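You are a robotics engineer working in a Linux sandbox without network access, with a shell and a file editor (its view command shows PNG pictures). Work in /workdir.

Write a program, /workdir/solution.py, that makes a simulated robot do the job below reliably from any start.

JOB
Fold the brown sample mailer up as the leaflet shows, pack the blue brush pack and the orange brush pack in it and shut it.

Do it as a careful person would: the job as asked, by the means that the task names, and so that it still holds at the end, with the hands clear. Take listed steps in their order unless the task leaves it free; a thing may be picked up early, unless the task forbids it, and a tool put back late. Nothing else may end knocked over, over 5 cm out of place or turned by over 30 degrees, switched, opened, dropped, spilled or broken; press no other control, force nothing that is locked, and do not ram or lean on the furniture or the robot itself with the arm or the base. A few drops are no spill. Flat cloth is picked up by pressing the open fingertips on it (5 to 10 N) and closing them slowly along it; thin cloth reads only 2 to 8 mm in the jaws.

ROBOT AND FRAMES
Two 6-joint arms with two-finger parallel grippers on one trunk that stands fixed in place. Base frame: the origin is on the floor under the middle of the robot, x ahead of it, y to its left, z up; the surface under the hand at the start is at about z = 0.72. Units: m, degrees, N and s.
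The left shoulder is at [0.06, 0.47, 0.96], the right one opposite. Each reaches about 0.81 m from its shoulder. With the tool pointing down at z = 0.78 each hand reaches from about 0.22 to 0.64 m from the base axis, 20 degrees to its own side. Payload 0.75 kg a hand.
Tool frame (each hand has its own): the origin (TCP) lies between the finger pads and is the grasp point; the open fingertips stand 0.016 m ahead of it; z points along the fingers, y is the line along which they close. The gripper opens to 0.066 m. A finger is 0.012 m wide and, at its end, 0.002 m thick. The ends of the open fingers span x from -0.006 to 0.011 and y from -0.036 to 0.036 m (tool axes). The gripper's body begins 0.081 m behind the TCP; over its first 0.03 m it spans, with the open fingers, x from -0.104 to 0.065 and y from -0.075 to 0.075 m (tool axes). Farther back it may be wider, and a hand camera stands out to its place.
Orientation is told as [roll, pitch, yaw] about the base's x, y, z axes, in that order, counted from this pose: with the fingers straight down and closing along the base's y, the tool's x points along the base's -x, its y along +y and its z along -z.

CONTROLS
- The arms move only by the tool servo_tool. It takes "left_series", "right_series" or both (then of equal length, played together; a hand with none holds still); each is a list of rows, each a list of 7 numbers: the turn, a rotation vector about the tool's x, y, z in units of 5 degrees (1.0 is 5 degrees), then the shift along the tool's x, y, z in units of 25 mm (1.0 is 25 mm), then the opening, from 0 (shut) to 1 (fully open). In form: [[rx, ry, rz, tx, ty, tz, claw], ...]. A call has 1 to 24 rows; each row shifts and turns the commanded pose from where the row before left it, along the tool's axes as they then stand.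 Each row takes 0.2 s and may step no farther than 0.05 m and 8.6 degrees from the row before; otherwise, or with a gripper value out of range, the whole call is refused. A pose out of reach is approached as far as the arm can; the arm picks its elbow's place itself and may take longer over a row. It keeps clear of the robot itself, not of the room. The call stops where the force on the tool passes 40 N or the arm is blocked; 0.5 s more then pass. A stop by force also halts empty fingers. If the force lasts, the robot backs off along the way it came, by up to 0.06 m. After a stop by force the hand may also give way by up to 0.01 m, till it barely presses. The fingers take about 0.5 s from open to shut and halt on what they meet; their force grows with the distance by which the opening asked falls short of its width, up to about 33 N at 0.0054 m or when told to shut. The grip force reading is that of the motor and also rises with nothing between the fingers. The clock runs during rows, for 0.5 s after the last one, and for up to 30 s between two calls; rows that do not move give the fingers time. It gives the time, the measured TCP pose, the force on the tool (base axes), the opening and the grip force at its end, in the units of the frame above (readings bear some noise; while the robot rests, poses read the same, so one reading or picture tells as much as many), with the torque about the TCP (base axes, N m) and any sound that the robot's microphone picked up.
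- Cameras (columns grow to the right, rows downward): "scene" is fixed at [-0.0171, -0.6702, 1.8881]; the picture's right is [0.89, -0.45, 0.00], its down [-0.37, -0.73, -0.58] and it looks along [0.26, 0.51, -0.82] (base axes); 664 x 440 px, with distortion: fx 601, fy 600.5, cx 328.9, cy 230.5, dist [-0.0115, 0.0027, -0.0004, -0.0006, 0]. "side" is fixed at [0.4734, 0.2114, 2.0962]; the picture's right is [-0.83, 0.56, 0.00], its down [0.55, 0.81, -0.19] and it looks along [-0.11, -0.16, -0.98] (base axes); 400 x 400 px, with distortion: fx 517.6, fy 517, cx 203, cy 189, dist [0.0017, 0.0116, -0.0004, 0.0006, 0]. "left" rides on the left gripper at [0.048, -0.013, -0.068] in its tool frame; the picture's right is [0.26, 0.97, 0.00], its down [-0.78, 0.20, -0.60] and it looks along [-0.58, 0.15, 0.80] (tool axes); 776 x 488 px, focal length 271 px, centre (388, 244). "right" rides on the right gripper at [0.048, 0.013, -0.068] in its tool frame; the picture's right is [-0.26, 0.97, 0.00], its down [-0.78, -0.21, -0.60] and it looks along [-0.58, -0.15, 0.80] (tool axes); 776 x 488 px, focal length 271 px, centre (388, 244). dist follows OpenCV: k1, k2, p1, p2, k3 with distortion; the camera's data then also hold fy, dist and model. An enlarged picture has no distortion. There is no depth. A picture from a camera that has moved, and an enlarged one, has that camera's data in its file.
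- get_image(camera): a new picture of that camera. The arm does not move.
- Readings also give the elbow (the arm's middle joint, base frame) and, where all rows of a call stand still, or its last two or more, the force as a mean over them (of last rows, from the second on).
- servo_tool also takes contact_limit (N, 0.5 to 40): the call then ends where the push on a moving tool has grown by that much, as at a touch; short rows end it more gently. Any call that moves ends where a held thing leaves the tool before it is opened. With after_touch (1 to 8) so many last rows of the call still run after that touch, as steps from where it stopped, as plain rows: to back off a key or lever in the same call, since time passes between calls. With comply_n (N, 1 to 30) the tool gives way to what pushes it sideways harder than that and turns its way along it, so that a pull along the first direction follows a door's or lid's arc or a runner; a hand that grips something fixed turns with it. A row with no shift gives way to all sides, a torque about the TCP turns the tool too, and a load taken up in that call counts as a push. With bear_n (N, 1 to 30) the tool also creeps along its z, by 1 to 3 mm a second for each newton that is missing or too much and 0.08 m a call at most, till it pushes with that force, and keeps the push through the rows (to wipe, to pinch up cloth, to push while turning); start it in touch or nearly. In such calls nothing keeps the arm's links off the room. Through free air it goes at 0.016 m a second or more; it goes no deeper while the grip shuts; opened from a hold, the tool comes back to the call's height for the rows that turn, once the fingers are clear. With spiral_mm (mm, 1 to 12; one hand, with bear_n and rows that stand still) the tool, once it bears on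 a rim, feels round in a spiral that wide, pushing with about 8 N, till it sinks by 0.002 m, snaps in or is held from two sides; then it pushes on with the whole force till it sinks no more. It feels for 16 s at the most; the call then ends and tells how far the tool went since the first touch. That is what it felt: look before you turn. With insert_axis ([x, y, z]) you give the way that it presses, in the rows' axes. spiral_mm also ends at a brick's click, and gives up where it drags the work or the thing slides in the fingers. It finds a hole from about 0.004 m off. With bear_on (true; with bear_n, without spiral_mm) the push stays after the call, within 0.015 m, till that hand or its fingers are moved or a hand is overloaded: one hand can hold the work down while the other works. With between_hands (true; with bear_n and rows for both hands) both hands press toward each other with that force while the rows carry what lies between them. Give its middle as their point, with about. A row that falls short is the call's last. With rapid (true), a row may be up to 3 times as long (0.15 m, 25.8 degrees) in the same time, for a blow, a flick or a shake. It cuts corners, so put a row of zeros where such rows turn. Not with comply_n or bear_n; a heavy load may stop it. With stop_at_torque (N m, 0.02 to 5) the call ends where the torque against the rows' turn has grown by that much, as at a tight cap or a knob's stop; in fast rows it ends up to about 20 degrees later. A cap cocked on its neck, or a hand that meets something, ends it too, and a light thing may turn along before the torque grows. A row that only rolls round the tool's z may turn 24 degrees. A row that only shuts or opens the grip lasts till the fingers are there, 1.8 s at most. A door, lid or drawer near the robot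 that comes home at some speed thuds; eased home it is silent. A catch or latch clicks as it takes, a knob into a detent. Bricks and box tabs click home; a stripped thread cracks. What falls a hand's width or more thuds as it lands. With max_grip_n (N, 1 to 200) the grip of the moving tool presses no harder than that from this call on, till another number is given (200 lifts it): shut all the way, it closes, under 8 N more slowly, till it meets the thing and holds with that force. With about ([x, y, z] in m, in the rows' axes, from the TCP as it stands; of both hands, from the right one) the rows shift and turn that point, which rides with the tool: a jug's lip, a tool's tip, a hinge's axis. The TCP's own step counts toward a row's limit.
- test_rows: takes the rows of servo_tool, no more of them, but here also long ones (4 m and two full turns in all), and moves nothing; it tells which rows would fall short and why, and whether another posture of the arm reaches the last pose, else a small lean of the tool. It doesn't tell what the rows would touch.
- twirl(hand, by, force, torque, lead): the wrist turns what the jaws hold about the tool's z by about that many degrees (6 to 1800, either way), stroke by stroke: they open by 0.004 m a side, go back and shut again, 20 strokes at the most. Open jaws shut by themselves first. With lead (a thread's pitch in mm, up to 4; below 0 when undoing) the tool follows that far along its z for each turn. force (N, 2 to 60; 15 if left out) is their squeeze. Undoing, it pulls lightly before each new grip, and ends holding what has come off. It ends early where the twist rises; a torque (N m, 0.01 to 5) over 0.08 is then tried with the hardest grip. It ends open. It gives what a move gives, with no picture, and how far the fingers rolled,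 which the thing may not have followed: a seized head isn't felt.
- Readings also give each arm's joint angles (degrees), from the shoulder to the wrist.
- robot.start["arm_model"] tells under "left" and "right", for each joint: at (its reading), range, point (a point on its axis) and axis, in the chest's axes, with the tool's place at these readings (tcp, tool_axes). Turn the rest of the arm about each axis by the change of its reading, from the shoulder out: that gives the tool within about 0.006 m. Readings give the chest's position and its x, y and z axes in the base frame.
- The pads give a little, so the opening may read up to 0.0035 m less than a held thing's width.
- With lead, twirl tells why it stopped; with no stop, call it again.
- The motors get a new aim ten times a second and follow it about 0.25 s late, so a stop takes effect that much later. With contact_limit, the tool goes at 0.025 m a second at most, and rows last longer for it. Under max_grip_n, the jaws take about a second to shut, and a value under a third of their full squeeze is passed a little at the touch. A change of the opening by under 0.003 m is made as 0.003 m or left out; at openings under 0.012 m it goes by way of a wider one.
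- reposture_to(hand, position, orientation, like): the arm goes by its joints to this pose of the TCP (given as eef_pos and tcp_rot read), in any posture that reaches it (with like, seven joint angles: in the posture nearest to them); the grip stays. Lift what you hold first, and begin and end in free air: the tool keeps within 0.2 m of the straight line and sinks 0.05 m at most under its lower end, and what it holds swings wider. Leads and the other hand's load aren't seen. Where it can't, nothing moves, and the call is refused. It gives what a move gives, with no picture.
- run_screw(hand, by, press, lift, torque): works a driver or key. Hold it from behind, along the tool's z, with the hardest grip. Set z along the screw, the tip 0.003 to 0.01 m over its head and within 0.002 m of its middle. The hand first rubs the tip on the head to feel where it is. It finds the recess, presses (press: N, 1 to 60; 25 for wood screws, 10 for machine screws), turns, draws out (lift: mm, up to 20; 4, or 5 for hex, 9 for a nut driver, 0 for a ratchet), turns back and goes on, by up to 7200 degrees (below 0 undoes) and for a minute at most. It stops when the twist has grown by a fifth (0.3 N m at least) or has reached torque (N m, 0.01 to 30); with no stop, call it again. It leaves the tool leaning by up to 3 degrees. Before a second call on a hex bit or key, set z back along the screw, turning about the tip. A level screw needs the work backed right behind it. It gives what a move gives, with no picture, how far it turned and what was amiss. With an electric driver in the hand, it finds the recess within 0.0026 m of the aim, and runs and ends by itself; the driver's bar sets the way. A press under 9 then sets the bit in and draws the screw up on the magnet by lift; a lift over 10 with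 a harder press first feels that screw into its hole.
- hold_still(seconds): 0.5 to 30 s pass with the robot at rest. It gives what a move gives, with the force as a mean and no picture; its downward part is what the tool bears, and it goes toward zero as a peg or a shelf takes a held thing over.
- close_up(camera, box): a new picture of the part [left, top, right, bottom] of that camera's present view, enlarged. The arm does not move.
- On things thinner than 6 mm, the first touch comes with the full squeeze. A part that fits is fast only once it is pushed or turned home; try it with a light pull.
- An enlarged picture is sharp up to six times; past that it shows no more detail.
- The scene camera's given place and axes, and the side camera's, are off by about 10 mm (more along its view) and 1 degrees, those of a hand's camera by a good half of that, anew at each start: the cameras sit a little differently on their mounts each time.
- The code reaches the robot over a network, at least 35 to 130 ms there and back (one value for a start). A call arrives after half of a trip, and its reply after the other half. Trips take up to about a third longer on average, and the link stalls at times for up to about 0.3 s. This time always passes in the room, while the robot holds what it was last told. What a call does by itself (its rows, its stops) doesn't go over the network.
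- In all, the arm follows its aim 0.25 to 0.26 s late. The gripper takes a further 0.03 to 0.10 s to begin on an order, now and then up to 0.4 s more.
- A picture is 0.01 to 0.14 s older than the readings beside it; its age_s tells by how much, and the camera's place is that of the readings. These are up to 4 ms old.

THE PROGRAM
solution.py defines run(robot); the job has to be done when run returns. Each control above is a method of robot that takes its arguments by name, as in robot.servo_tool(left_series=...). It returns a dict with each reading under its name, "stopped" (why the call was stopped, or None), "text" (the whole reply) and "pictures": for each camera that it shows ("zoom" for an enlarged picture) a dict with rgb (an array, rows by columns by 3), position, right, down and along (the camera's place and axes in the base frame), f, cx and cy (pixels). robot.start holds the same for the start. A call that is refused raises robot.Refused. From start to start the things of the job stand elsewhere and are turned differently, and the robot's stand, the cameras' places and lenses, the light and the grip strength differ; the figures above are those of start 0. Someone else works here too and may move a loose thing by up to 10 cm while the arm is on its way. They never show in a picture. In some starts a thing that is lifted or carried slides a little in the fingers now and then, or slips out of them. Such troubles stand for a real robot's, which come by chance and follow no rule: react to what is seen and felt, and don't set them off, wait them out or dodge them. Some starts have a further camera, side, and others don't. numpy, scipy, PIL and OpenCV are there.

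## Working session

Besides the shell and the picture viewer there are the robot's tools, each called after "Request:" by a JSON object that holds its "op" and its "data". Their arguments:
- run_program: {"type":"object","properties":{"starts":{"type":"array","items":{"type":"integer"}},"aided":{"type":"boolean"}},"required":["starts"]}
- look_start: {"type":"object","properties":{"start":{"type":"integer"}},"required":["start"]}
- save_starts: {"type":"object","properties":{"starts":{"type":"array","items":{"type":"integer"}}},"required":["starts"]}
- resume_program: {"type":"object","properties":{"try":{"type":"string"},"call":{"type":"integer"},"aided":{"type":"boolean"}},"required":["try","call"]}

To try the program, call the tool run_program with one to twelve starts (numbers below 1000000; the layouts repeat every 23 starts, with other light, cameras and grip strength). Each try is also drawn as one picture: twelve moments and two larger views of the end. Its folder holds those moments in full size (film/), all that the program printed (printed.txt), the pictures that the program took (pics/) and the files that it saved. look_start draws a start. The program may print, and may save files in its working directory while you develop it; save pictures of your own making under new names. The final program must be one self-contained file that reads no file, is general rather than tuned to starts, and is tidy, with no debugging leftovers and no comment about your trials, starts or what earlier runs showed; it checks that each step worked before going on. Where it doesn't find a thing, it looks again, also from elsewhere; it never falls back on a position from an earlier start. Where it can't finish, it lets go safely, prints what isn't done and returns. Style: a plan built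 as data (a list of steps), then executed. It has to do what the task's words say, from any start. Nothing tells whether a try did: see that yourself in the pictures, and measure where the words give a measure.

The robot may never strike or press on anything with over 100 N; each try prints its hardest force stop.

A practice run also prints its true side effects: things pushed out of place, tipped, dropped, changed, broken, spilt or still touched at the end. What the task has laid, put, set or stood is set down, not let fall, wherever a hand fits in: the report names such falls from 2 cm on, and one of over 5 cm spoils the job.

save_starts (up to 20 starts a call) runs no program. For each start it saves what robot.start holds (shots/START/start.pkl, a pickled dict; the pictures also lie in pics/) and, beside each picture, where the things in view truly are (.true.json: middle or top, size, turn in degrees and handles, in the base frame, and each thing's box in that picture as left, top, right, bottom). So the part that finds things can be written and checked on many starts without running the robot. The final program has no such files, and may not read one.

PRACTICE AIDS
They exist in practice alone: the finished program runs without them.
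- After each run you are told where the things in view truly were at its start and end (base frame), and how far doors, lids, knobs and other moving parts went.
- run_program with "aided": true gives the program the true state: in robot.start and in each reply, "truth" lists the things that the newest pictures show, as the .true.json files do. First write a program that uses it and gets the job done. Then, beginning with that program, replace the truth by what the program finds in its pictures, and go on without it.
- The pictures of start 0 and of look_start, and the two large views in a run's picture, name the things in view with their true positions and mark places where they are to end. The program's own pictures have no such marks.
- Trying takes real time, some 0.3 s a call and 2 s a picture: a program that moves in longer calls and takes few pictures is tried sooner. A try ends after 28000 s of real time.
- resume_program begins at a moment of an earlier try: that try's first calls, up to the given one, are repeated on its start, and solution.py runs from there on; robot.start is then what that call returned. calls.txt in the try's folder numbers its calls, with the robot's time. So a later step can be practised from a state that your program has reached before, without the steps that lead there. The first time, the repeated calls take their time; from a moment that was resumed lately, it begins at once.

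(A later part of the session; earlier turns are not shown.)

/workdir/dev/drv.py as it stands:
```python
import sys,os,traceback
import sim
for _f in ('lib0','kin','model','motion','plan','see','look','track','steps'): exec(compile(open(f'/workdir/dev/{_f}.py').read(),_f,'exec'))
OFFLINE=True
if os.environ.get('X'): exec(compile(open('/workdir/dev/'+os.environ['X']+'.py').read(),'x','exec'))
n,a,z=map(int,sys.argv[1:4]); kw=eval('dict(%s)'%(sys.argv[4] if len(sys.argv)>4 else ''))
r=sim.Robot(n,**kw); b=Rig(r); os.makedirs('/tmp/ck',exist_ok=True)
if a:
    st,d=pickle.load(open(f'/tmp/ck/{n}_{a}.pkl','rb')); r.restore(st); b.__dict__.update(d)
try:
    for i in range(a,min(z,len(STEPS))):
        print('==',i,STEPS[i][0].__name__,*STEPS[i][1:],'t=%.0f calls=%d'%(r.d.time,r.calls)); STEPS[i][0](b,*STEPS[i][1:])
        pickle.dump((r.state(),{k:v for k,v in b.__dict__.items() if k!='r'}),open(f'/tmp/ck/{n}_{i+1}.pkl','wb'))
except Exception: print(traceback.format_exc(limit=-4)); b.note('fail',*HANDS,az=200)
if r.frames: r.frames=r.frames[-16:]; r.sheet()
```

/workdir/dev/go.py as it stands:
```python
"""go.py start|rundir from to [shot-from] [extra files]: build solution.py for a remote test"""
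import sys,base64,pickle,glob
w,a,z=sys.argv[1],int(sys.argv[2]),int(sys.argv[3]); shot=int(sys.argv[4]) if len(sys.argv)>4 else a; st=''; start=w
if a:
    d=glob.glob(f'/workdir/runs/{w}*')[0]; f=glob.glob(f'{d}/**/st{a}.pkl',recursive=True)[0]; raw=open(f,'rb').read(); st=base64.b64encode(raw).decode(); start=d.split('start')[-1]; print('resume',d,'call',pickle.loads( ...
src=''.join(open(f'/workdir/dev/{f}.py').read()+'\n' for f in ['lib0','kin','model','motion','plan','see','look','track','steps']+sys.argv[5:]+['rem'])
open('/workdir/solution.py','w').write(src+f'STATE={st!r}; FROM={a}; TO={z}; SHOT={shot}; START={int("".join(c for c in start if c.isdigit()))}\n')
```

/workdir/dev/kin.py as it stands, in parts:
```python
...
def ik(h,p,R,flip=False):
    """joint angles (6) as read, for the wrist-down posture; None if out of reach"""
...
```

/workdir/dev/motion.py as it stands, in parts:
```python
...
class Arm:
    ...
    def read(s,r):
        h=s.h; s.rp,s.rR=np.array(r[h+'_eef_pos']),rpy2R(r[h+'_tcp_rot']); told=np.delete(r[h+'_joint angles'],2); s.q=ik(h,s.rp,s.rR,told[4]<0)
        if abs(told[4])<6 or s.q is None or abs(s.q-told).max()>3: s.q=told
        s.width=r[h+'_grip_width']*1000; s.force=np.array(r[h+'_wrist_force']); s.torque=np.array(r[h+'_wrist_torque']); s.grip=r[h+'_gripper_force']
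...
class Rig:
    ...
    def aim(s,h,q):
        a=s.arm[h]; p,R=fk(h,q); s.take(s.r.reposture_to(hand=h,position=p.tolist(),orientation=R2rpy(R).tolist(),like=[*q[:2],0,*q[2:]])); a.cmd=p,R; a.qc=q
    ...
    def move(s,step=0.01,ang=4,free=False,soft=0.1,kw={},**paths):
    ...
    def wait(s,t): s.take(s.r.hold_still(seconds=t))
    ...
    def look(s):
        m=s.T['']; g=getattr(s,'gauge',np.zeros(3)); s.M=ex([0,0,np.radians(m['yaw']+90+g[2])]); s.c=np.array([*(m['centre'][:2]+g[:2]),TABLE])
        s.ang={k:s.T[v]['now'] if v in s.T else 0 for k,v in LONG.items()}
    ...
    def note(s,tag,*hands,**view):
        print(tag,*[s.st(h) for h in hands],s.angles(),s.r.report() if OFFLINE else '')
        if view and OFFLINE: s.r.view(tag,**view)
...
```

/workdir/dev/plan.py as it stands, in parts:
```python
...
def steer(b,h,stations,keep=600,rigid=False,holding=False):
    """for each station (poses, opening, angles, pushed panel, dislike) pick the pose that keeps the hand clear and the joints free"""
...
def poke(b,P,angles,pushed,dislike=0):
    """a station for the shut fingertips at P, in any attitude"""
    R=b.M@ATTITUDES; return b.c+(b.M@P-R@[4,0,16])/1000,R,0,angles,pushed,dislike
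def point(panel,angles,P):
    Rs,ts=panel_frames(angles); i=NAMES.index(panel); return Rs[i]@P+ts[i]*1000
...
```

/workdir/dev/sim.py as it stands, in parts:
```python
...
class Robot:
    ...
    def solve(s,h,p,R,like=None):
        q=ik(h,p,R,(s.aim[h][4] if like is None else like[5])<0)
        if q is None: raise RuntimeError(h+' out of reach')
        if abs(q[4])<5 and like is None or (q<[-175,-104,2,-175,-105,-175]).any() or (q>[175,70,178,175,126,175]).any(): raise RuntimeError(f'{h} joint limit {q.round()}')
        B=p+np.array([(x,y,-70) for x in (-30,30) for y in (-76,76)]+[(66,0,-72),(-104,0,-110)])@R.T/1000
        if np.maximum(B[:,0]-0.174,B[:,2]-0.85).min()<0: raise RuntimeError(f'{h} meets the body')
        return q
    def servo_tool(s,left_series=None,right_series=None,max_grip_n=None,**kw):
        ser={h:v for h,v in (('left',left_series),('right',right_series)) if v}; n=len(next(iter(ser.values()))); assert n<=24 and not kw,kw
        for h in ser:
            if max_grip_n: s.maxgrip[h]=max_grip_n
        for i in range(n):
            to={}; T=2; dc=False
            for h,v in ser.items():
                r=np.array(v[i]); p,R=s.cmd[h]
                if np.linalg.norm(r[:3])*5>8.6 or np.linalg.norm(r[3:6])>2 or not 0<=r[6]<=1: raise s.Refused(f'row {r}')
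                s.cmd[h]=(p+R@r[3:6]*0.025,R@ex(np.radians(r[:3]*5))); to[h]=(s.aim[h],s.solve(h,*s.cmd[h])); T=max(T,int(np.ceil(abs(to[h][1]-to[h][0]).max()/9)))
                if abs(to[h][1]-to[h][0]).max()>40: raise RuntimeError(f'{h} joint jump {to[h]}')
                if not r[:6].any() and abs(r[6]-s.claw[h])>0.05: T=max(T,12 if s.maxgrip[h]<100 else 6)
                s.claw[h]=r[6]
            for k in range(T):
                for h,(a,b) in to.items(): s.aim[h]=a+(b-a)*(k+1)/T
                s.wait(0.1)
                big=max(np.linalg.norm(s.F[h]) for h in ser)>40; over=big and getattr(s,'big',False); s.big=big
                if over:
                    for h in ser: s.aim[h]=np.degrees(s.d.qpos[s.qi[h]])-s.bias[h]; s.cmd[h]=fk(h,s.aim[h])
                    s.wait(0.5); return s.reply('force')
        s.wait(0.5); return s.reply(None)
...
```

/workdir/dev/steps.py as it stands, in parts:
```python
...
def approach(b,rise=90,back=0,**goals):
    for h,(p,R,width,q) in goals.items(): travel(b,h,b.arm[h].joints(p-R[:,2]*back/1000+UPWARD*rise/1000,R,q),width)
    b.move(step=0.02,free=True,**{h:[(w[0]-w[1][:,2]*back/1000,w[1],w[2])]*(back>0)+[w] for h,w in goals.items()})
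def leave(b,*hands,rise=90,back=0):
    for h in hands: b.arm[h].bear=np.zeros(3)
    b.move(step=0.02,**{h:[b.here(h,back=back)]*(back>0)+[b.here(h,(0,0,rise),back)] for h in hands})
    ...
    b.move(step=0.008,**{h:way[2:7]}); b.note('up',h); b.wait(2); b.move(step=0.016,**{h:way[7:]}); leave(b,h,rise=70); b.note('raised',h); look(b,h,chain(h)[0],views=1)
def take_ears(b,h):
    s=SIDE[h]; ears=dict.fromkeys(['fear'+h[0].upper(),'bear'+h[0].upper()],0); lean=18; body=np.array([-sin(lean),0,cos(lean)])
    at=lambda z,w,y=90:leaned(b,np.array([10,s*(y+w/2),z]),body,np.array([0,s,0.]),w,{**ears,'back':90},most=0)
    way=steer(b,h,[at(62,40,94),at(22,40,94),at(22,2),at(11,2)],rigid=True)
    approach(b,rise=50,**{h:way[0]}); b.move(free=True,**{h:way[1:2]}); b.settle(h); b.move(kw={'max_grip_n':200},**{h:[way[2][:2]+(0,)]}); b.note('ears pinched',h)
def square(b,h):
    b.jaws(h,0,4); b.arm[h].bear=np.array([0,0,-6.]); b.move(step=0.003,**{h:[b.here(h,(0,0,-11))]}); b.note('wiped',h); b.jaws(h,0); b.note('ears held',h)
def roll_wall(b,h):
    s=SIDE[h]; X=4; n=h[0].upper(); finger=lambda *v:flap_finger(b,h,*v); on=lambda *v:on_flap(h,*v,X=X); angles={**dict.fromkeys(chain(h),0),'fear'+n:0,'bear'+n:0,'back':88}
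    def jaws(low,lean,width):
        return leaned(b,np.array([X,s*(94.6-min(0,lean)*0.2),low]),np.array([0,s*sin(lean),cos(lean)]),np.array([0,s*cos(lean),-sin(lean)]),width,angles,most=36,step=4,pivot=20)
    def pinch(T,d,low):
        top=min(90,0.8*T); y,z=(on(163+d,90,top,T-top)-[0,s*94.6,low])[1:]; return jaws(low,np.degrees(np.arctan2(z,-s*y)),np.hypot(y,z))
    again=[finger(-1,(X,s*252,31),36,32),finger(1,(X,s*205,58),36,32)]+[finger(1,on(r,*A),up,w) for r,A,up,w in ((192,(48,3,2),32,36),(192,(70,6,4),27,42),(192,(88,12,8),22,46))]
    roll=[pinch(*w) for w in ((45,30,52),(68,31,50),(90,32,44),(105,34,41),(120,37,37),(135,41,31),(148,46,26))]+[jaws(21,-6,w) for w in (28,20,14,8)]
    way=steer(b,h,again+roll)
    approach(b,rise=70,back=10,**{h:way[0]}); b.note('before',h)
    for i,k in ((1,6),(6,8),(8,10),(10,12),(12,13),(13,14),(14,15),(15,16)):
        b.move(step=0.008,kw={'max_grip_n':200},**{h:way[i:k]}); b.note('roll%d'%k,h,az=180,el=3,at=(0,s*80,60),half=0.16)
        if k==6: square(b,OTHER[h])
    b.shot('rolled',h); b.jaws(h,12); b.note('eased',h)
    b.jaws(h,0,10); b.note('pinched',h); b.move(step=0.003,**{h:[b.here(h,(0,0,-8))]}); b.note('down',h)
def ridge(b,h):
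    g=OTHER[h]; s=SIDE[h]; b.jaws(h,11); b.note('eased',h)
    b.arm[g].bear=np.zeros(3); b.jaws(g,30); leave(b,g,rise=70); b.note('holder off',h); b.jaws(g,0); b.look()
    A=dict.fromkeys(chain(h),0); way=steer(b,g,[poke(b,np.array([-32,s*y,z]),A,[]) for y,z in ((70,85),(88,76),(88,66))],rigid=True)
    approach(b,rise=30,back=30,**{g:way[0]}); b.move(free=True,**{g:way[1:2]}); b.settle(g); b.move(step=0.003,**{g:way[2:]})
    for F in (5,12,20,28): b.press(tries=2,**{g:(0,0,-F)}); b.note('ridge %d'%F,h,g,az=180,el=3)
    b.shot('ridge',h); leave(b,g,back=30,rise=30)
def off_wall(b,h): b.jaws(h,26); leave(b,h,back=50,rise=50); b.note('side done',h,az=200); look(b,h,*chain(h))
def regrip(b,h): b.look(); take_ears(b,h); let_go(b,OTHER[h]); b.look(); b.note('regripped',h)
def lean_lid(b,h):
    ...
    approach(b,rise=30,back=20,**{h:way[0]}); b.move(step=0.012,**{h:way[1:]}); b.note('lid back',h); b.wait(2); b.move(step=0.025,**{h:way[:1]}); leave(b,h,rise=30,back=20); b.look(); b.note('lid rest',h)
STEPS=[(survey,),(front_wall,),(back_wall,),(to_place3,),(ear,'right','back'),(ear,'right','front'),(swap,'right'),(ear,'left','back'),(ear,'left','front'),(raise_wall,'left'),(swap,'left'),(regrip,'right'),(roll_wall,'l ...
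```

```bash
cd /workdir/dev; python3 - <<'E'
s=open('sim.py').read()
s=s.replace("""        q=ik(h,p,R,(s.aim[h][4] if like is None else like[5])<0)
        if q is None: raise RuntimeError(h+' out of reach')
        if abs(q[4])<5 and like is None or (q<""","""        Q=[ik(h,p,R,f) for f in (False,True)]; near=s.aim[h] if like is None else np.delete(like,2)
        if Q[0] is None: raise RuntimeError(h+' out of reach')
        q=min(Q,key=lambda q:np.abs(q-near).sum())
        if abs(q[4])<0.05: q[5]+=q[3]-near[3]; q[3]=near[3]
        if (q<""").replace("abs(to[h][1]-to[h][0]).max()>40","abs(to[h][1]-to[h][0]).max()>60")
open('sim.py','w').write(s)
E
Q=1 timeout 550 python3 drv.py 12 12 14 "mu_f=0.9,mu_c=0.7,mu_t=0.8" 2>&1 | sed 's/R.tip[pm]>[fb]earR:[0-9]* *//g' | cut -c1-230
```

```text
== 12 roll_wall left t=324 calls=159
   steer 78 [29, 30, 38, 45, 36, 23, 16, 13, 13, 13, 13, 13, 11, 12, 12, 12] (54,100,-174) (63,99,-173) (45,119,-166) (24,147,-175) (21,-164,178) (21,-164,178)
[[-15  31 139  79  56  96]
 [ -9  31 140  86  55  95]
 [  0  30 141  95  57  96]
 [  6  30 141 101  61  96]
 [ 13  34 139 109  66  94]
 [ 23  28 142 127  52  90]
 [ 33  20 141 139  30  86]
 [ 39  19 137 142  15  84]
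 [ 43  19 133 156   2  72]
 [ 47  21 129 137  -8  91]
 [ 49  23 126 138 -15  90]
 [ 52  27 121 140 -25  88]
 [ 53  29 118 140 -32  87]
 [ 53  29 119 140 -31  87]
 [ 53  29 119 139 -31  87]
 [ 52  28 120 139 -31  87]]
before l[  4 243  44] F[0 0 0] w32  |m [0 0] 0 t0 
roll6 l[ 9 82 72] F[-2  2  2] w47 fearL=90 bearL=90 outerL=91 topL=28 innerL=19 |m [0 0] 0 t0 L.tipp>innerL:1 L.tipm>outerL:1
wiped r[  7 -91   7] F[-1  0  3] w3 front=87 back=91 lid=1 wingL=-1 |m [0 0] -0 t0 L.tipm>outerL:2 L.tipp>innerL:2 
ears held r[  7 -91   7] F[ 0 -2  3] w3  |m [0 0] -0 t0 L.tipm>outerL:1 L.tipp>innerL:1
roll8 l[11 75 57] F[0 1 1] w46 lid=2 topL=56 innerL=39 |m [0 0] -0 t0 L.tipm>outerL:3 L.tipp>innerL:3
roll10 l[12 74 43] F[0 1 2] w42 lid=3 wingL=0 topL=72 innerL=51 |m [0 0] -0 t0 L.tipm>outerL:4 L.tipp>innerL:2
roll12 l[12 77 28] F[0 0 2] w34 topL=85 innerL=63 |m [0 0] -0 t0 L.tipp>innerL:2 L.tipm>outerL:5
roll13 l[12 82 21] F[0 1 3] w28 topL=90 innerL=70 |m [0 0] 0 t0 L.tipp>innerL:1 L.tipm>outerL:5
roll14 l[12 86 21] F[ 0 -1  1] w20 topL=78 innerL=91 |m [0 0] 0 t0 L.tipm>outerL:18 L.tipp>innerL:8
roll15 l[12 89 21] F[1 0 0] w15 topL=71 innerL=105 |m [0 0] 0 t0 L.tipm>outerL:7 L.tipp>innerL:5
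roll16 l[12 91 21] F[ 1 -1 -1] w10 topL=70 innerL=111 |m [0 0] 0 t0 L.tipm>outerL:14 L.tipp>innerL:13
  ! click
eased l[12 92 21] F[0 0 0] w12 topL=88 innerL=92 |m [0 0] -0 t0 L.tipp>innerL:2
pinched l[11 92 21] F[ 1 -1  0] w11  |m [0 1] 0 t0 L.tipm>outerL:5 L.tipp>innerL:5
down l[13 91 17] F[-1  3  9] w11 topL=92 innerL=89 |m [0 1] -0 t0 L.tipm>outerL:9 L.tipp>innerL:5
== 13 off_wall left t=355 calls=177
side done l[ -6  87 109] F[0 0 0] w26  |m [0 1] 0 t0 L.tipm>outerL:20 L.tipp>innerL:16
```

```bash
cd /workdir/dev; python3 go.py 046_start12 9 14
```

```text
resume /workdir/runs/046_start12 call 230
```

Request:
{"op": "resume_program", "data": {"try": "046_start12", "call": 230, "aided": true}}

```text
start 12: the program ran to its end; ended at 616 s after 68 calls; force stops 0; side effects: mailer right front ear is still touched; mailer right back ear is still touched; picture: runs/051_start12/film.png
truly, at the start (base frame, m): brown sample mailer middle [0.359, 0.101, 0.721], turned -59.0 degrees; blue brush pack middle [0.473, -0.228, 0.733], turned -70.0 degrees; brown sample mailer inside top [0.362, 0.103, 0.723], turned -59.0 degrees; orange brush pack middle [0.398, -0.256, 0.733], turned -70.0 degrees; black sample tray middle [0.435, -0.242, 0.724], turned -160.0 degrees; brown sample mailer front wall middle [0.288, 0.058, 0.721], turned to 0.0 degrees (shut 90.0, open 0.0); brown sample mailer left outer wall middle [0.295, 0.208, 0.721], turned to -0.0 degrees (shut 90.0, open 0.0); brown sample mailer back wall middle [0.43, 0.143, 0.721], turned to -0.0 degrees (shut 90.0, open 0.0); brown sample mailer left front ear middle [0.231, 0.155, 0.721], turned to -0.0 degrees (shut 90.0, open 0.0); brown sample mailer left back ear middle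 [0.371, 0.239, 0.721], turned to 0.0 degrees (shut 90.0, open 0.0); brown sample mailer left wall top middle [0.277, 0.238, 0.721], turned to -0.0 degrees (shut 90.0, open 0.0); brown sample mailer right outer wall middle [0.423, -0.007, 0.721], turned to -0.0 degrees (shut 90.0, open 0.0); brown sample mailer right front ear middle [0.347, -0.038, 0.721], turned to -0.0 degrees (shut 90.0, open 0.0); brown sample mailer left inner wall middle [0.259, 0.267, 0.721], turned to -0.0 degrees (shut 90.0, open 0.0); brown sample mailer right back ear middle [0.487, 0.046, 0.721], turned to 0.0 degrees (shut 90.0, open 0.0); brown sample mailer right inner wall middle [0.459, -0.066, 0.721], turned to -0.0 degrees (shut 90.0, open 0.0)
truly, at the end (base frame, m): brown sample mailer middle [0.342, 0.111, 0.722], turned -88.0 degrees; blue brush pack middle [0.473, -0.228, 0.733], turned -70.0 degrees; brown sample mailer inside top [0.346, 0.111, 0.723], turned -88.0 degrees; orange brush pack middle [0.398, -0.256, 0.733], turned -70.0 degrees; brown sample mailer right back ear middle [0.374, 0.023, 0.752], turned to 93.6 degrees (shut 90.0, open 0.0); brown sample mailer right front ear middle [0.303, 0.021, 0.758], turned to 93.9 degrees (shut 90.0, open 0.0); brown sample mailer right outer wall middle [0.347, -0.014, 0.722], turned to 0.8 degrees (shut 90.0, open 0.0); brown sample mailer left lid wing middle [0.388, 0.217, 0.835], turned to -1.4 degrees (shut 90.0, open 0.0); brown sample mailer right wall top middle [0.348, -0.049, 0.723], turned to -0.1 degrees (shut 90.0, open 0.0); brown sample mailer left wall top middle [0.337, 0.242, 0.775], turned to 35.2 degrees (shut 90.0, open 0.0); brown sample mailer left inner wall middle [0.338, 0.214, 0.789], turned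 to 72.1 degrees (shut 90.0, open 0.0); brown sample mailer back wall middle [0.393, 0.112, 0.754], turned to 90.5 degrees (shut 90.0, open 0.0); brown sample mailer front wall middle [0.279, 0.108, 0.75], turned to 67.6 degrees (shut 90.0, open 0.0); brown sample mailer left outer wall middle [0.338, 0.223, 0.747], turned to 52.4 degrees (shut 90.0, open 0.0); brown sample mailer right lid wing middle [0.395, 0.007, 0.835], turned to 0.3 degrees (shut 90.0, open 0.0); brown sample mailer right inner wall middle [0.349, -0.083, 0.723], turned to 0.1 degrees (shut 90.0, open 0.0)
truly, parts that move: brown sample mailer front wall turns from 90 (shut) to 0 (open) degrees: 0 at the start, 0 to 88.1 on the way, 67.6 at the end; brown sample mailer left outer wall turns from 90 (shut) to 0 (open) degrees: -0 at the start, -0 to 95.2 on the way, 52.4 at the end; brown sample mailer back wall turns from 90 (shut) to 0 (open) degrees: -0 at the start, -0 to 91.4 on the way, 90.5 at the end; brown sample mailer left front ear turns from 90 (shut) to 0 (open) degrees: -0 at the start, -0 to 105.9 on the way, 83.1 at the end; brown sample mailer left back ear turns from 90 (shut) to 0 (open) degrees: 0 at the start, 0 to 112.3 on the way, 86.8 at the end; brown sample mailer left wall top turns from 90 (shut) to 0 (open) degrees: -0 at the start, -0 to 68.4 on the way, 35.2 at the end; brown sample mailer right outer wall turns from 90 (shut) to 0 (open) degrees: -0 at the start, -0 to 1.3 on the way, 0.8 at the end; brown sample mailer right front ear turns from 90 (shut) to 0 (open) degrees: -0 at the start, -0 to 105.4 on the way, 93.9 at the end
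```

```bash
cd /workdir/runs; cut -c1-190 $(ls -d * | tail -1)/log.txt | tail -n +9
```

```text
raised l[  6 223 173] F[-1  0 -2] w66 fearL=83 outerL=46 topL=1 innerL=1 |m [ 2 -5] -0 t0 
   travel left 4 13 [64. 42.]
== 10 swap left 523.1 244 real 94
   steer 5 [20, 20, 90] (13,116,89)
front gripped l[-63  52  45] F[0 1 3] w2 front=81 back=75 bearL=80 |m [-4 -3] 1 t0 
== 11 regrip right 547.6 258 real 147
   steer 10 [13, 9, 9, 9] (18,180,180) (18,180,180)
ears pinched r[ 10 -91  22] F[-1 -5  0] w2 front=88 outerL=44 fearR=88 bearR=88 |m [0 0] 1 t0 
regripped r[  9 -91  21] F[-2 -3  3] w2 front=72 fearR=86 |m [0 0] 1 t0 
== 12 roll_wall left 563.1 266 real 184
   steer 70 [33, 34, 41, 47, 34, 25, 12, 10, 16, 22, 22, 22, 18, 18, 18, 18] (54,90,-180) (63,90,-180) (44,113,-169) (27,152,-174) (29,-169,177) (29,-169,177)
before l[  2 242  43] F[-2  0  1] w30 bearR=89 |m [0 0] 1 t0 
roll6 l[ 9 81 75] F[ 1  2 -2] w48 fearL=106 bearL=112 outerL=95 topL=15 innerL=12 fearR=94 bearR=95 outerR=1 |m [-7 -5] 6 t1 
wiped r[  7 -92   7] F[-3 -5  6] w3 front=71 back=91 fearL=91 bearL=94 wingL=-1 outerL=90 topL=18 fearR=104 bearR=101 |m [ -5 -12] 7 t1 
ears held r[  8 -91   7] F[-1 -3  7] w2 bearL=93 fearR=105 |m [ -5 -11] 7 t0 
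roll8 l[12 73 62] F[-2  1  1] w46 fearL=92 bearL=90 wingL=-2 topL=54 innerL=28 fearR=103 |m [ -4 -11] 6 t0 
roll10 l[13 73 44] F[-2  2  4] w43 wingL=-1 outerL=89 topL=68 innerL=60 bearR=100 |m [ -4 -11] 6 t0 
roll12 l[12 75 29] F[-2  1  3] w34 front=70 fearL=90 topL=65 innerL=89 fearR=101 bearR=99 |m [ -4 -10] 6 t0 
roll13 l[14 78 23] F[-1  0  4] w29 fearL=89 topL=62 innerL=100 fearR=100 |m [-3 -9] 7 t0 
roll14 l[14 80 22] F[ 3 -6  5] w21 wingL=-2 topL=60 innerL=109 bearR=98 |m [-3 -9] 6 t0 
  ! stopped in row 2 (left hand): the held thing left the tool; the commanded pose is now the measured one
roll15 l[15 86 24] F[ 2  0 -2] w14 front=68 fearL=90 outerL=90 topL=53 innerL=122 fearR=96 bearR=95 |m [-3 -6] 6 t0 
roll16 l[16 89 23] F[ 1 -1  0] w10 topL=56 fearR=95 |m [-3 -5] 6 t0 
eased l[16 89 23] F[ 1 -2  1] w13 topL=54 fearR=93 bearR=93 |m [-3 -3] 6 t0 
pinched l[15 90 22] F[ 0 -1  1] w12 topL=55 |m [-4 -3] 6 t0 
down l[17 90 19] F[-2  3 12] w11 topL=56 |m [-3 -3] 6 t0 
== 13 off_wall left 599.2 288 real 284
side done l[-10  86 107] F[ 0  0 -1] w26 fearL=83 bearL=87 wingL=-1 outerL=53 topL=35 innerL=72 |m [-5 -3] 7 t0 
   travel left 4 1 [24. 28.]
   travel left 3 6 [28. 29.]
end 615.5 298 real 333
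```

```bash
cd /workdir/dev; python3 - <<'E'
s=open('steps.py').read()
i=s.index('def take_ears('); j=s.index('def roll_wall(')
s=s[:i]+'''def square(b,h):
    """push the back wall upright by the lid's wing and let it come back slowly, so that its ears lie low"""
    s=SIDE[h]; wing='wing'+h[0].upper(); start=b.ang['back']
    def at(a,gap=0,out=0): return poke(b,point(wing,{'back':a},(176,s*(124+out),-3-gap)),{'back':a},[wing])
    way=steer(b,h,[at(start,22,25),at(start,14),at(88),at(98),at(88),at(78),at(78,10,25)],rigid=True)
    approach(b,rise=40,back=20,**{h:way[0]}); b.move(**{h:way[1:2]}); b.move(step=0.008,**{h:way[2:4]}); b.note('pushed',h,az=90,el=10); b.wait(1)
    b.move(step=0.003,**{h:way[4:6]}); b.move(**{h:way[6:]}); b.note('squared',h); leave(b,h,rise=40,back=20); b.look()
'''+s[j:]
s=s.replace("        if k==6: square(b,OTHER[h])\n","").replace("'back':88}\n    def jaws","'back':b.ang['back']}\n    def jaws")
i=s.index('def ridge('); j=s.index('def off_wall('); s=s[:i]+s[j:]
i=s.index('def regrip('); j=s.index('STEPS=['); s=s[:i]+s[j:]
s=s.replace("(swap,'left'),(regrip,'right'),(roll_wall","(square,'left'),(roll_wall")
open('steps.py','w').write(s)
E
timeout 550 python3 drv.py 12 10 13 "mu_f=0.9,mu_c=0.7,mu_t=0.8" 2>&1 | sed 's/R.tip[pm]>front:[0-9]* *//g' | cut -c1-230;  python3 go.py 046_start12 9 13
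```

```text
== 10 square left t=290 calls=139
   steer 1 [52, 47, 39, 38, 39, 44, 50] (40,90,-16) (40,90,-16) (40,90,-16)
pushed l[ 38 124 125] F[0 0 0] w0 back=93 lid=11 bearL=88 wingL=6 |m [0 0] 0 t0 L.tipm>wingL:1
squared l[ 90 149 120] F[0 0 0] w0 back=84 lid=6 bearL=80 wingL=3 |m [0 0] 0 t0 L.tipm>wingL:0
== 11 roll_wall left t=306 calls=148
   steer 16 [29, 30, 38, 43, 34, 27, 14, 18, 17, 18, 18, 18, 13, 13, 13, 13] (54,100,-174) (63,99,-173) (44,113,-169) (24,147,-175) (17,-160,178) (17,-160,178)
before l[  4 243  44] F[0 0 0] w32  |m [0 0] 0 t0 
roll6 l[ 8 82 72] F[-1  1  1] w47 back=82 fearL=90 bearL=90 outerL=91 topL=29 innerL=18 |m [0 0] -0 t0 L.tipp>innerL:2
roll8 l[11 75 57] F[0 1 1] w46 topL=60 innerL=34 |m [0 0] -0 t0 L.tipm>outerL:5 L.tipp>innerL:3
roll10 l[12 74 43] F[0 1 2] w42 topL=75 innerL=47 |m [0 0] -0 t0 L.tipp>innerL:2 L.tipm>outerL:4
roll12 l[12 77 28] F[0 0 2] w34 back=83 topL=87 innerL=62 |m [0 0] -0 t0 L.tipm>outerL:5 L.tipp>innerL:1
roll13 l[11 82 22] F[1 1 3] w28 topL=90 innerL=70 |m [0 0] -0 t0 L.tipm>outerL:6 L.tipp>innerL:1
roll14 l[12 85 21] F[1 1 4] w21 topL=80 innerL=89 |m [0 0] -0 t0 L.tipm>outerL:18 L.tipp>innerL:9
roll15 l[11 89 21] F[1 0 0] w15 topL=72 innerL=104 |m [0 0] 0 t0 L.tipm>outerL:7 L.tipp>innerL:5
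roll16 l[11 91 22] F[ 1 -1  0] w10 topL=70 innerL=111 |m [0 0] 0 t0 L.tipm>outerL:14 L.tipp>innerL:14
  ! click
eased l[10 92 21] F[0 0 0] w12 outerL=89 topL=89 innerL=92 |m [0 0] 0 t0 L.tipp>innerL:0
pinched l[10 91 21] F[ 0 -2 -1] w11 outerL=90 innerL=93 |m [-1  0] 0 t0 L.tipm>outerL:4 L.tipp>innerL:6
down l[11 91 17] F[0 1 9] w11 back=84 topL=93 innerL=88 |m [0 0] -0 t0 L.tipm>outerL:6 L.tipp>innerL:6
== 12 off_wall left t=335 calls=163
side done l[ -4  87 110] F[0 0 0] w26 topL=91 innerL=90 |m [0 0] -0 t0 L.tipm>outerL:19 L.tipp>innerL:16
resume /workdir/runs/046_start12 call 230
```

```bash
cd /workdir && ls -la solution.py dev | head -80 && wc -l dev/*.py
```

```text
-rw-r--r-- 1 agent agent 86833 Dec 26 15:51 solution.py

dev:
total 432
drwxr-xr-x 2 agent agent  4096 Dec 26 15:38 .
drwxr-xr-x 7 agent agent  4096 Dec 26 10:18 ..
-rw-r--r-- 1 agent agent   661 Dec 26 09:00 CAL.pkl
-rwxr-xr-x 1 agent agent   631 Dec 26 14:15 all.sh
-rw-r--r-- 1 agent agent 85975 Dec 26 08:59 cal.pkl
-rw-r--r-- 1 agent agent   523 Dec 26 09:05 cals.py
-rw-r--r-- 1 agent agent  2833 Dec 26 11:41 clr.py
-rw-r--r-- 1 agent agent   967 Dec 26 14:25 drv.py
-rw-r--r-- 1 agent agent  1122 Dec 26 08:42 e1.py
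-rw-r--r-- 1 agent agent  1376 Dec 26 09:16 e10.py
-rw-r--r-- 1 agent agent   990 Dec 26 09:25 e11.py
-rw-r--r-- 1 agent agent  1840 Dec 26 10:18 e12.py
-rw-r--r-- 1 agent agent  2161 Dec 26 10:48 e13.py
-rw-r--r-- 1 agent agent  1305 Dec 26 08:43 e2.py
-rw-r--r-- 1 agent agent   382 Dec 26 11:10 e20.py
-rw-r--r-- 1 agent agent   721 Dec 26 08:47 e3.py
-rw-r--r-- 1 agent agent  1035 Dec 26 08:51 e4.py
-rw-r--r-- 1 agent agent   322 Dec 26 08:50 e5.py
-rw-r--r-- 1 agent agent  1861 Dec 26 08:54 e6.py
-rw-r--r-- 1 agent agent  1324 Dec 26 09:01 e7.py
-rw-r--r-- 1 agent agent  1109 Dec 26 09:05 e8.py
-rw-r--r-- 1 agent agent  1386 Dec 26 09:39 e9.py
-rw-r--r-- 1 agent agent  2941 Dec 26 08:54 flatfit.py
-rw-r--r-- 1 agent agent   984 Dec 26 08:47 g.py
-rw-r--r-- 1 agent agent  1633 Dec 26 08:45 geo.py
-rw-r--r-- 1 agent agent   778 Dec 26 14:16 go.py
-rw-r--r-- 1 agent agent  1636 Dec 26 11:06 kin.py
-rwxr-xr-x 1 agent agent    54 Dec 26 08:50 last.sh
-rw-r--r-- 1 agent agent  3711 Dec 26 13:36 lay.json
-rw-r--r-- 1 agent agent  1535 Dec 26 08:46 lay.py
-rw-r--r-- 1 agent agent  1527 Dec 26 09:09 lay2.py
-rw-r--r-- 1 agent agent  1612 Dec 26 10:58 lay3.py
-rw-r--r-- 1 agent agent  2907 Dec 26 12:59 lib0.py
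-rw-r--r-- 1 agent agent  1759 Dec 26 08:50 lib1.py
-rw-r--r-- 1 agent agent  4551 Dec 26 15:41 look.py
-rwxr-xr-x 1 agent agent    61 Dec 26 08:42 mk.sh
-rw-r--r-- 1 agent agent  4080 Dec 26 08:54 model.py
-rw-r--r-- 1 agent agent   674 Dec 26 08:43 mont.py
-rw-r--r-- 1 agent agent 11775 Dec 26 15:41 motion.py
-rw-r--r-- 1 agent agent  6583 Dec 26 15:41 plan.py
-rw-r--r-- 1 agent agent  1170 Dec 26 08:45 rect.py
-rw-r--r-- 1 agent agent  3104 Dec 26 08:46 rect2.py
-rw-r--r-- 1 agent agent  2111 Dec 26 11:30 region.py
-rw-r--r-- 1 agent agent  1282 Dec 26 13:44 rem.py
-rw-r--r-- 1 agent agent  9792 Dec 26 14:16 see.py
-rw-r--r-- 1 agent agent 17402 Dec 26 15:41 sim.py
-rw-r--r-- 1 agent agent 17267 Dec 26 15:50 steps.py
-rw-r--r-- 1 agent agent 15088 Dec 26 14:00 steps_old1.py
-rw-r--r-- 1 agent agent 16204 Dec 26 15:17 steps_old2.py
-rw-r--r-- 1 agent agent  1027 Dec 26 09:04 t.py
-rw-r--r-- 1 agent agent  1238 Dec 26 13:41 t10.py
-rw-r--r-- 1 agent agent   912 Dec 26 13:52 t11.py
-rw-r--r-- 1 agent agent  1338 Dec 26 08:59 t2.py
-rw-r--r-- 1 agent agent  1447 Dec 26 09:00 t3.py
-rw-r--r-- 1 agent agent  1005 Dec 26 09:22 t4.py
-rw-r--r-- 1 agent agent   815 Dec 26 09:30 t5.py
-rw-r--r-- 1 agent agent   766 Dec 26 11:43 t6.py
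-rw-r--r-- 1 agent agent  1274 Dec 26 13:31 t7.py
-rw-r--r-- 1 agent agent  1174 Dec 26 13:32 t8.py
-rw-r--r-- 1 agent agent   763 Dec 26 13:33 t9.py
-rw-r--r-- 1 agent agent   666 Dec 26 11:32 top.py
-rw-r--r-- 1 agent agent  2980 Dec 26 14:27 track.py
-rw-r--r-- 1 agent agent   608 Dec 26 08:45 true_poses.npy
-rw-r--r-- 1 agent agent  1134 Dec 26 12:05 x1.py
-rw-r--r-- 1 agent agent   455 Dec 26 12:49 x2.py
-rw-r--r-- 1 agent agent   193 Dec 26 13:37 x3.py
-rw-r--r-- 1 agent agent    11 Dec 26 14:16 x4.py
-rw-r--r-- 1 agent agent   750 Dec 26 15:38 x5.py
     1 dev/cals.py
    37 dev/clr.py
    15 dev/drv.py
    17 dev/e1.py
    22 dev/e10.py
    15 dev/e11.py
    29 dev/e12.py
    30 dev/e13.py
    19 dev/e2.py
     8 dev/e20.py
    13 dev/e3.py
    14 dev/e4.py
     6 dev/e5.py
    29 dev/e6.py
    18 dev/e7.py
    16 dev/e8.py
    23 dev/e9.py
    42 dev/flatfit.py
    17 dev/g.py
    33 dev/geo.py
     7 dev/go.py
    25 dev/kin.py
    22 dev/lay.py
    22 dev/lay2.py
    28 dev/lay3.py
    53 dev/lib0.py
    30 dev/lib1.py
    52 dev/look.py
    66 dev/model.py
    12 dev/mont.py
   166 dev/motion.py
    78 dev/plan.py
    20 dev/rect.py
    48 dev/rect2.py
    29 dev/region.py
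    28 dev/rem.py
   130 dev/see.py
   182 dev/sim.py
   202 dev/steps.py
   188 dev/steps_old1.py
   188 dev/steps_old2.py
    21 dev/t.py
    19 dev/t10.py
    18 dev/t11.py
    20 dev/t2.py
    21 dev/t3.py
    16 dev/t4.py
    12 dev/t5.py
    11 dev/t6.py
    16 dev/t7.py
    14 dev/t8.py
     8 dev/t9.py
    10 dev/top.py
    38 dev/track.py
    15 dev/x1.py
     6 dev/x2.py
     5 dev/x3.py
     1 dev/x4.py
    15 dev/x5.py
  2246 total
```

Request:
{"op": "resume_program", "data": {"try": "046_start12", "call": 230, "aided": true}}

```text
start 12: the program ran to its end; ended at 595 s after 52 calls; force stops 0; side effects: mailer front is still touched; picture: runs/052_start12/film.png
truly, at the start (base frame, m): brown sample mailer middle [0.359, 0.101, 0.721], turned -59.0 degrees; blue brush pack middle [0.473, -0.228, 0.733], turned -70.0 degrees; brown sample mailer inside top [0.362, 0.103, 0.723], turned -59.0 degrees; orange brush pack middle [0.398, -0.256, 0.733], turned -70.0 degrees; black sample tray middle [0.435, -0.242, 0.724], turned -160.0 degrees; brown sample mailer front wall middle [0.288, 0.058, 0.721], turned to 0.0 degrees (shut 90.0, open 0.0); brown sample mailer left outer wall middle [0.295, 0.208, 0.721], turned to -0.0 degrees (shut 90.0, open 0.0); brown sample mailer back wall middle [0.43, 0.143, 0.721], turned to -0.0 degrees (shut 90.0, open 0.0); brown sample mailer left front ear middle [0.231, 0.155, 0.721], turned to -0.0 degrees (shut 90.0, open 0.0); brown sample mailer left back ear middle [0.371, 0.239, 0.721], turned to 0.0 degrees (shut 90.0, open 0.0); brown sample mailer left wall top middle [0.277, 0.238, 0.721], turned to -0.0 degrees (shut 90.0, open 0.0); brown sample mailer right outer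 wall middle [0.423, -0.007, 0.721], turned to -0.0 degrees (shut 90.0, open 0.0); brown sample mailer right front ear middle [0.347, -0.038, 0.721], turned to -0.0 degrees (shut 90.0, open 0.0); brown sample mailer left inner wall middle [0.259, 0.267, 0.721], turned to -0.0 degrees (shut 90.0, open 0.0); brown sample mailer right back ear middle [0.487, 0.046, 0.721], turned to 0.0 degrees (shut 90.0, open 0.0); brown sample mailer right inner wall middle [0.459, -0.066, 0.721], turned to -0.0 degrees (shut 90.0, open 0.0)
truly, at the end (base frame, m): brown sample mailer middle [0.342, 0.121, 0.731], turned -90.0 degrees; blue brush pack middle [0.473, -0.228, 0.733], turned -70.0 degrees; brown sample mailer inside top [0.346, 0.121, 0.732], turned -90.0 degrees; orange brush pack middle [0.398, -0.256, 0.733], turned -70.0 degrees; brown sample mailer left wall top middle [0.344, 0.248, 0.795], turned to 39.6 degrees (shut 90.0, open 0.0); brown sample mailer left inner wall middle [0.344, 0.219, 0.807], turned to 67.3 degrees (shut 90.0, open 0.0); brown sample mailer right front ear middle [0.311, 0.026, 0.755], turned to 82.6 degrees (shut 90.0, open 0.0); brown sample mailer front wall middle [0.289, 0.119, 0.763], turned to 85.8 degrees (shut 90.0, open 0.0); brown sample mailer left outer wall middle [0.343, 0.232, 0.765], turned to 52.0 degrees (shut 90.0, open 0.0); brown sample mailer left front ear middle [0.312, 0.211, 0.771], turned to 83.2 degrees (shut 90.0, open 0.0); brown sample mailer left back ear middle [0.379, 0.212, 0.772], turned to 79.8 degrees (shut 90.0, open 0.0); brown sample mailer left lid wing middle [0.42, 0.217, 0.848], turned to 1.4 degrees (shut 90.0, open 0.0); brown sample mailer right back ear middle [0.379, 0.025, 0.756],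 turned to 80.1 degrees (shut 90.0, open 0.0); brown sample mailer right outer wall middle [0.342, -0.003, 0.723], turned to 4.7 degrees (shut 90.0, open 0.0); brown sample mailer right wall top middle [0.342, -0.038, 0.723], turned to 0.4 degrees (shut 90.0, open 0.0); brown sample mailer back wall middle [0.401, 0.119, 0.76], turned to 77.9 degrees (shut 90.0, open 0.0)
truly, parts that move: brown sample mailer front wall turns from 90 (shut) to 0 (open) degrees: 0 at the start, 0 to 87.9 on the way, 85.8 at the end; brown sample mailer left outer wall turns from 90 (shut) to 0 (open) degrees: -0 at the start, -0 to 90.4 on the way, 52 at the end; brown sample mailer back wall turns from 90 (shut) to 0 (open) degrees: -0 at the start, -0 to 92.7 on the way, 77.9 at the end; brown sample mailer left front ear turns from 90 (shut) to 0 (open) degrees: -0 at the start, -0 to 90.2 on the way, 83.2 at the end; brown sample mailer left back ear turns from 90 (shut) to 0 (open) degrees: 0 at the start, 0 to 90.2 on the way, 79.8 at the end; brown sample mailer left wall top turns from 90 (shut) to 0 (open) degrees: -0 at the start, -0 to 71 on the way, 39.6 at the end; brown sample mailer right outer wall turns from 90 (shut) to 0 (open) degrees: -0 at the start, -0 to 4.7 on the way, 4.7 at the end; brown sample mailer right front ear turns from 90 (shut) to 0 (open) degrees: -0 at the start, -0 to 82.7 on the way, 82.6 at the end
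```

```bash
cd /workdir && cut -c1-190 runs/052_start12/log.txt | tail -n +9; ls runs/052_start12 runs/052_start12/pics | head -60
```

```text
raised l[  6 221 173] F[-1  0 -3] w66 fearL=83 outerL=46 topL=1 innerL=1 |m [ 2 -5] -0 t0 
   travel left 4 12 [64. 43.]
== 10 square left 523.2 244 real 77
   steer 1 [53, 30, 32, 35, 32, 31, 53] (24,83,80) (24,83,80) (24,83,80)
   travel left 3 16 [43. 46.]
pushed l[ 40 123 129] F[ 4  0 -1] w0 front=87 back=93 lid=4 bearL=88 wingL=5 |m [-2  1] 1 t1 
squared l[ 90 148 121] F[-3 -1  1] w0 back=84 lid=1 bearL=80 wingL=2 |m [-2  1] 1 t0 
== 11 roll_wall left 547.1 254 real 141
   steer 15 [33, 34, 41, 41, 31, 21, 14, 18, 24, 24, 20, 15, 13, 17, 18, 18] (54,90,180) (63,90,180) (43,108,-172) (27,152,-174) (21,-164,178) (17,-160,178)
before l[  4 243  44] F[-1  0  1] w32 outerL=43 |m [0 1] 1 t0 
roll6 l[ 9 82 74] F[ 2  3 -3] w47 back=80 fearL=90 bearL=90 outerL=90 topL=30 innerL=12 |m [ 1 -1] -0 t0 
roll8 l[12 75 60] F[-1  4  1] w47 topL=68 innerL=15 |m [ 2 -2] -0 t0 
roll10 l[12 74 44] F[-3  2  5] w42 topL=71 innerL=52 |m [ 2 -2] -0 t0 
roll12 l[13 78 28] F[0 4 3] w32 innerL=80 |m [ 3 -2] -0 t0 
roll13 l[12 81 20] F[0 3 2] w28 innerL=90 |m [ 2 -2] -0 t0 
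  ! stopped in row 3 (left hand): the held thing left the tool; the commanded pose is now the measured one
roll14 l[10 86 19] F[-1  2 -2] w19 back=81 topL=70 innerL=101 |m [ 2 -1] -0 t0 
roll15 l[12 88 21] F[ 1 -1 -2] w12 front=86 topL=66 innerL=111 |m [ 3 -2] -0 t1 
roll16 l[12 90 22] F[ 2 -1  0] w9 innerL=113 |m [ 2 -2] -0 t1 
eased l[11 90 22] F[0 0 0] w12 innerL=112 |m [ 2 -1] -0 t1 
pinched l[12 91 22] F[ 2 -1  0] w9 topL=65 innerL=115 |m [ 2 -1] -0 t1 
down l[12 91 21] F[-7  9 20] w9  |m [ 2 -2] -0 t1 
== 12 off_wall left 579.0 273 real 233
side done l[ -4  85 112] F[ 0  1 -2] w27 lid=0 fearL=84 bearL=80 outerL=52 topL=40 innerL=67 outerR=5 |m [-1  6] 2 t5 
   travel left 4 2 [ 9. 36.]
end 595.2 282 real 280
runs/052_start12:
calls.txt
film
film.png
k244.pkl
k280.pkl
k282.pkl
log.txt
pics
printed.txt
solution.py
st10.pkl
st11.pkl
st12.pkl
st13.pkl
v34_rolled_left.pkl
v34_rolled_left.png

runs/052_start12/pics:
275_left.json
275_left.png
290_left.json
290_left.png
317_left.json
317_left.png
328_left.json
328_left.png
330_left.json
330_left.png
```

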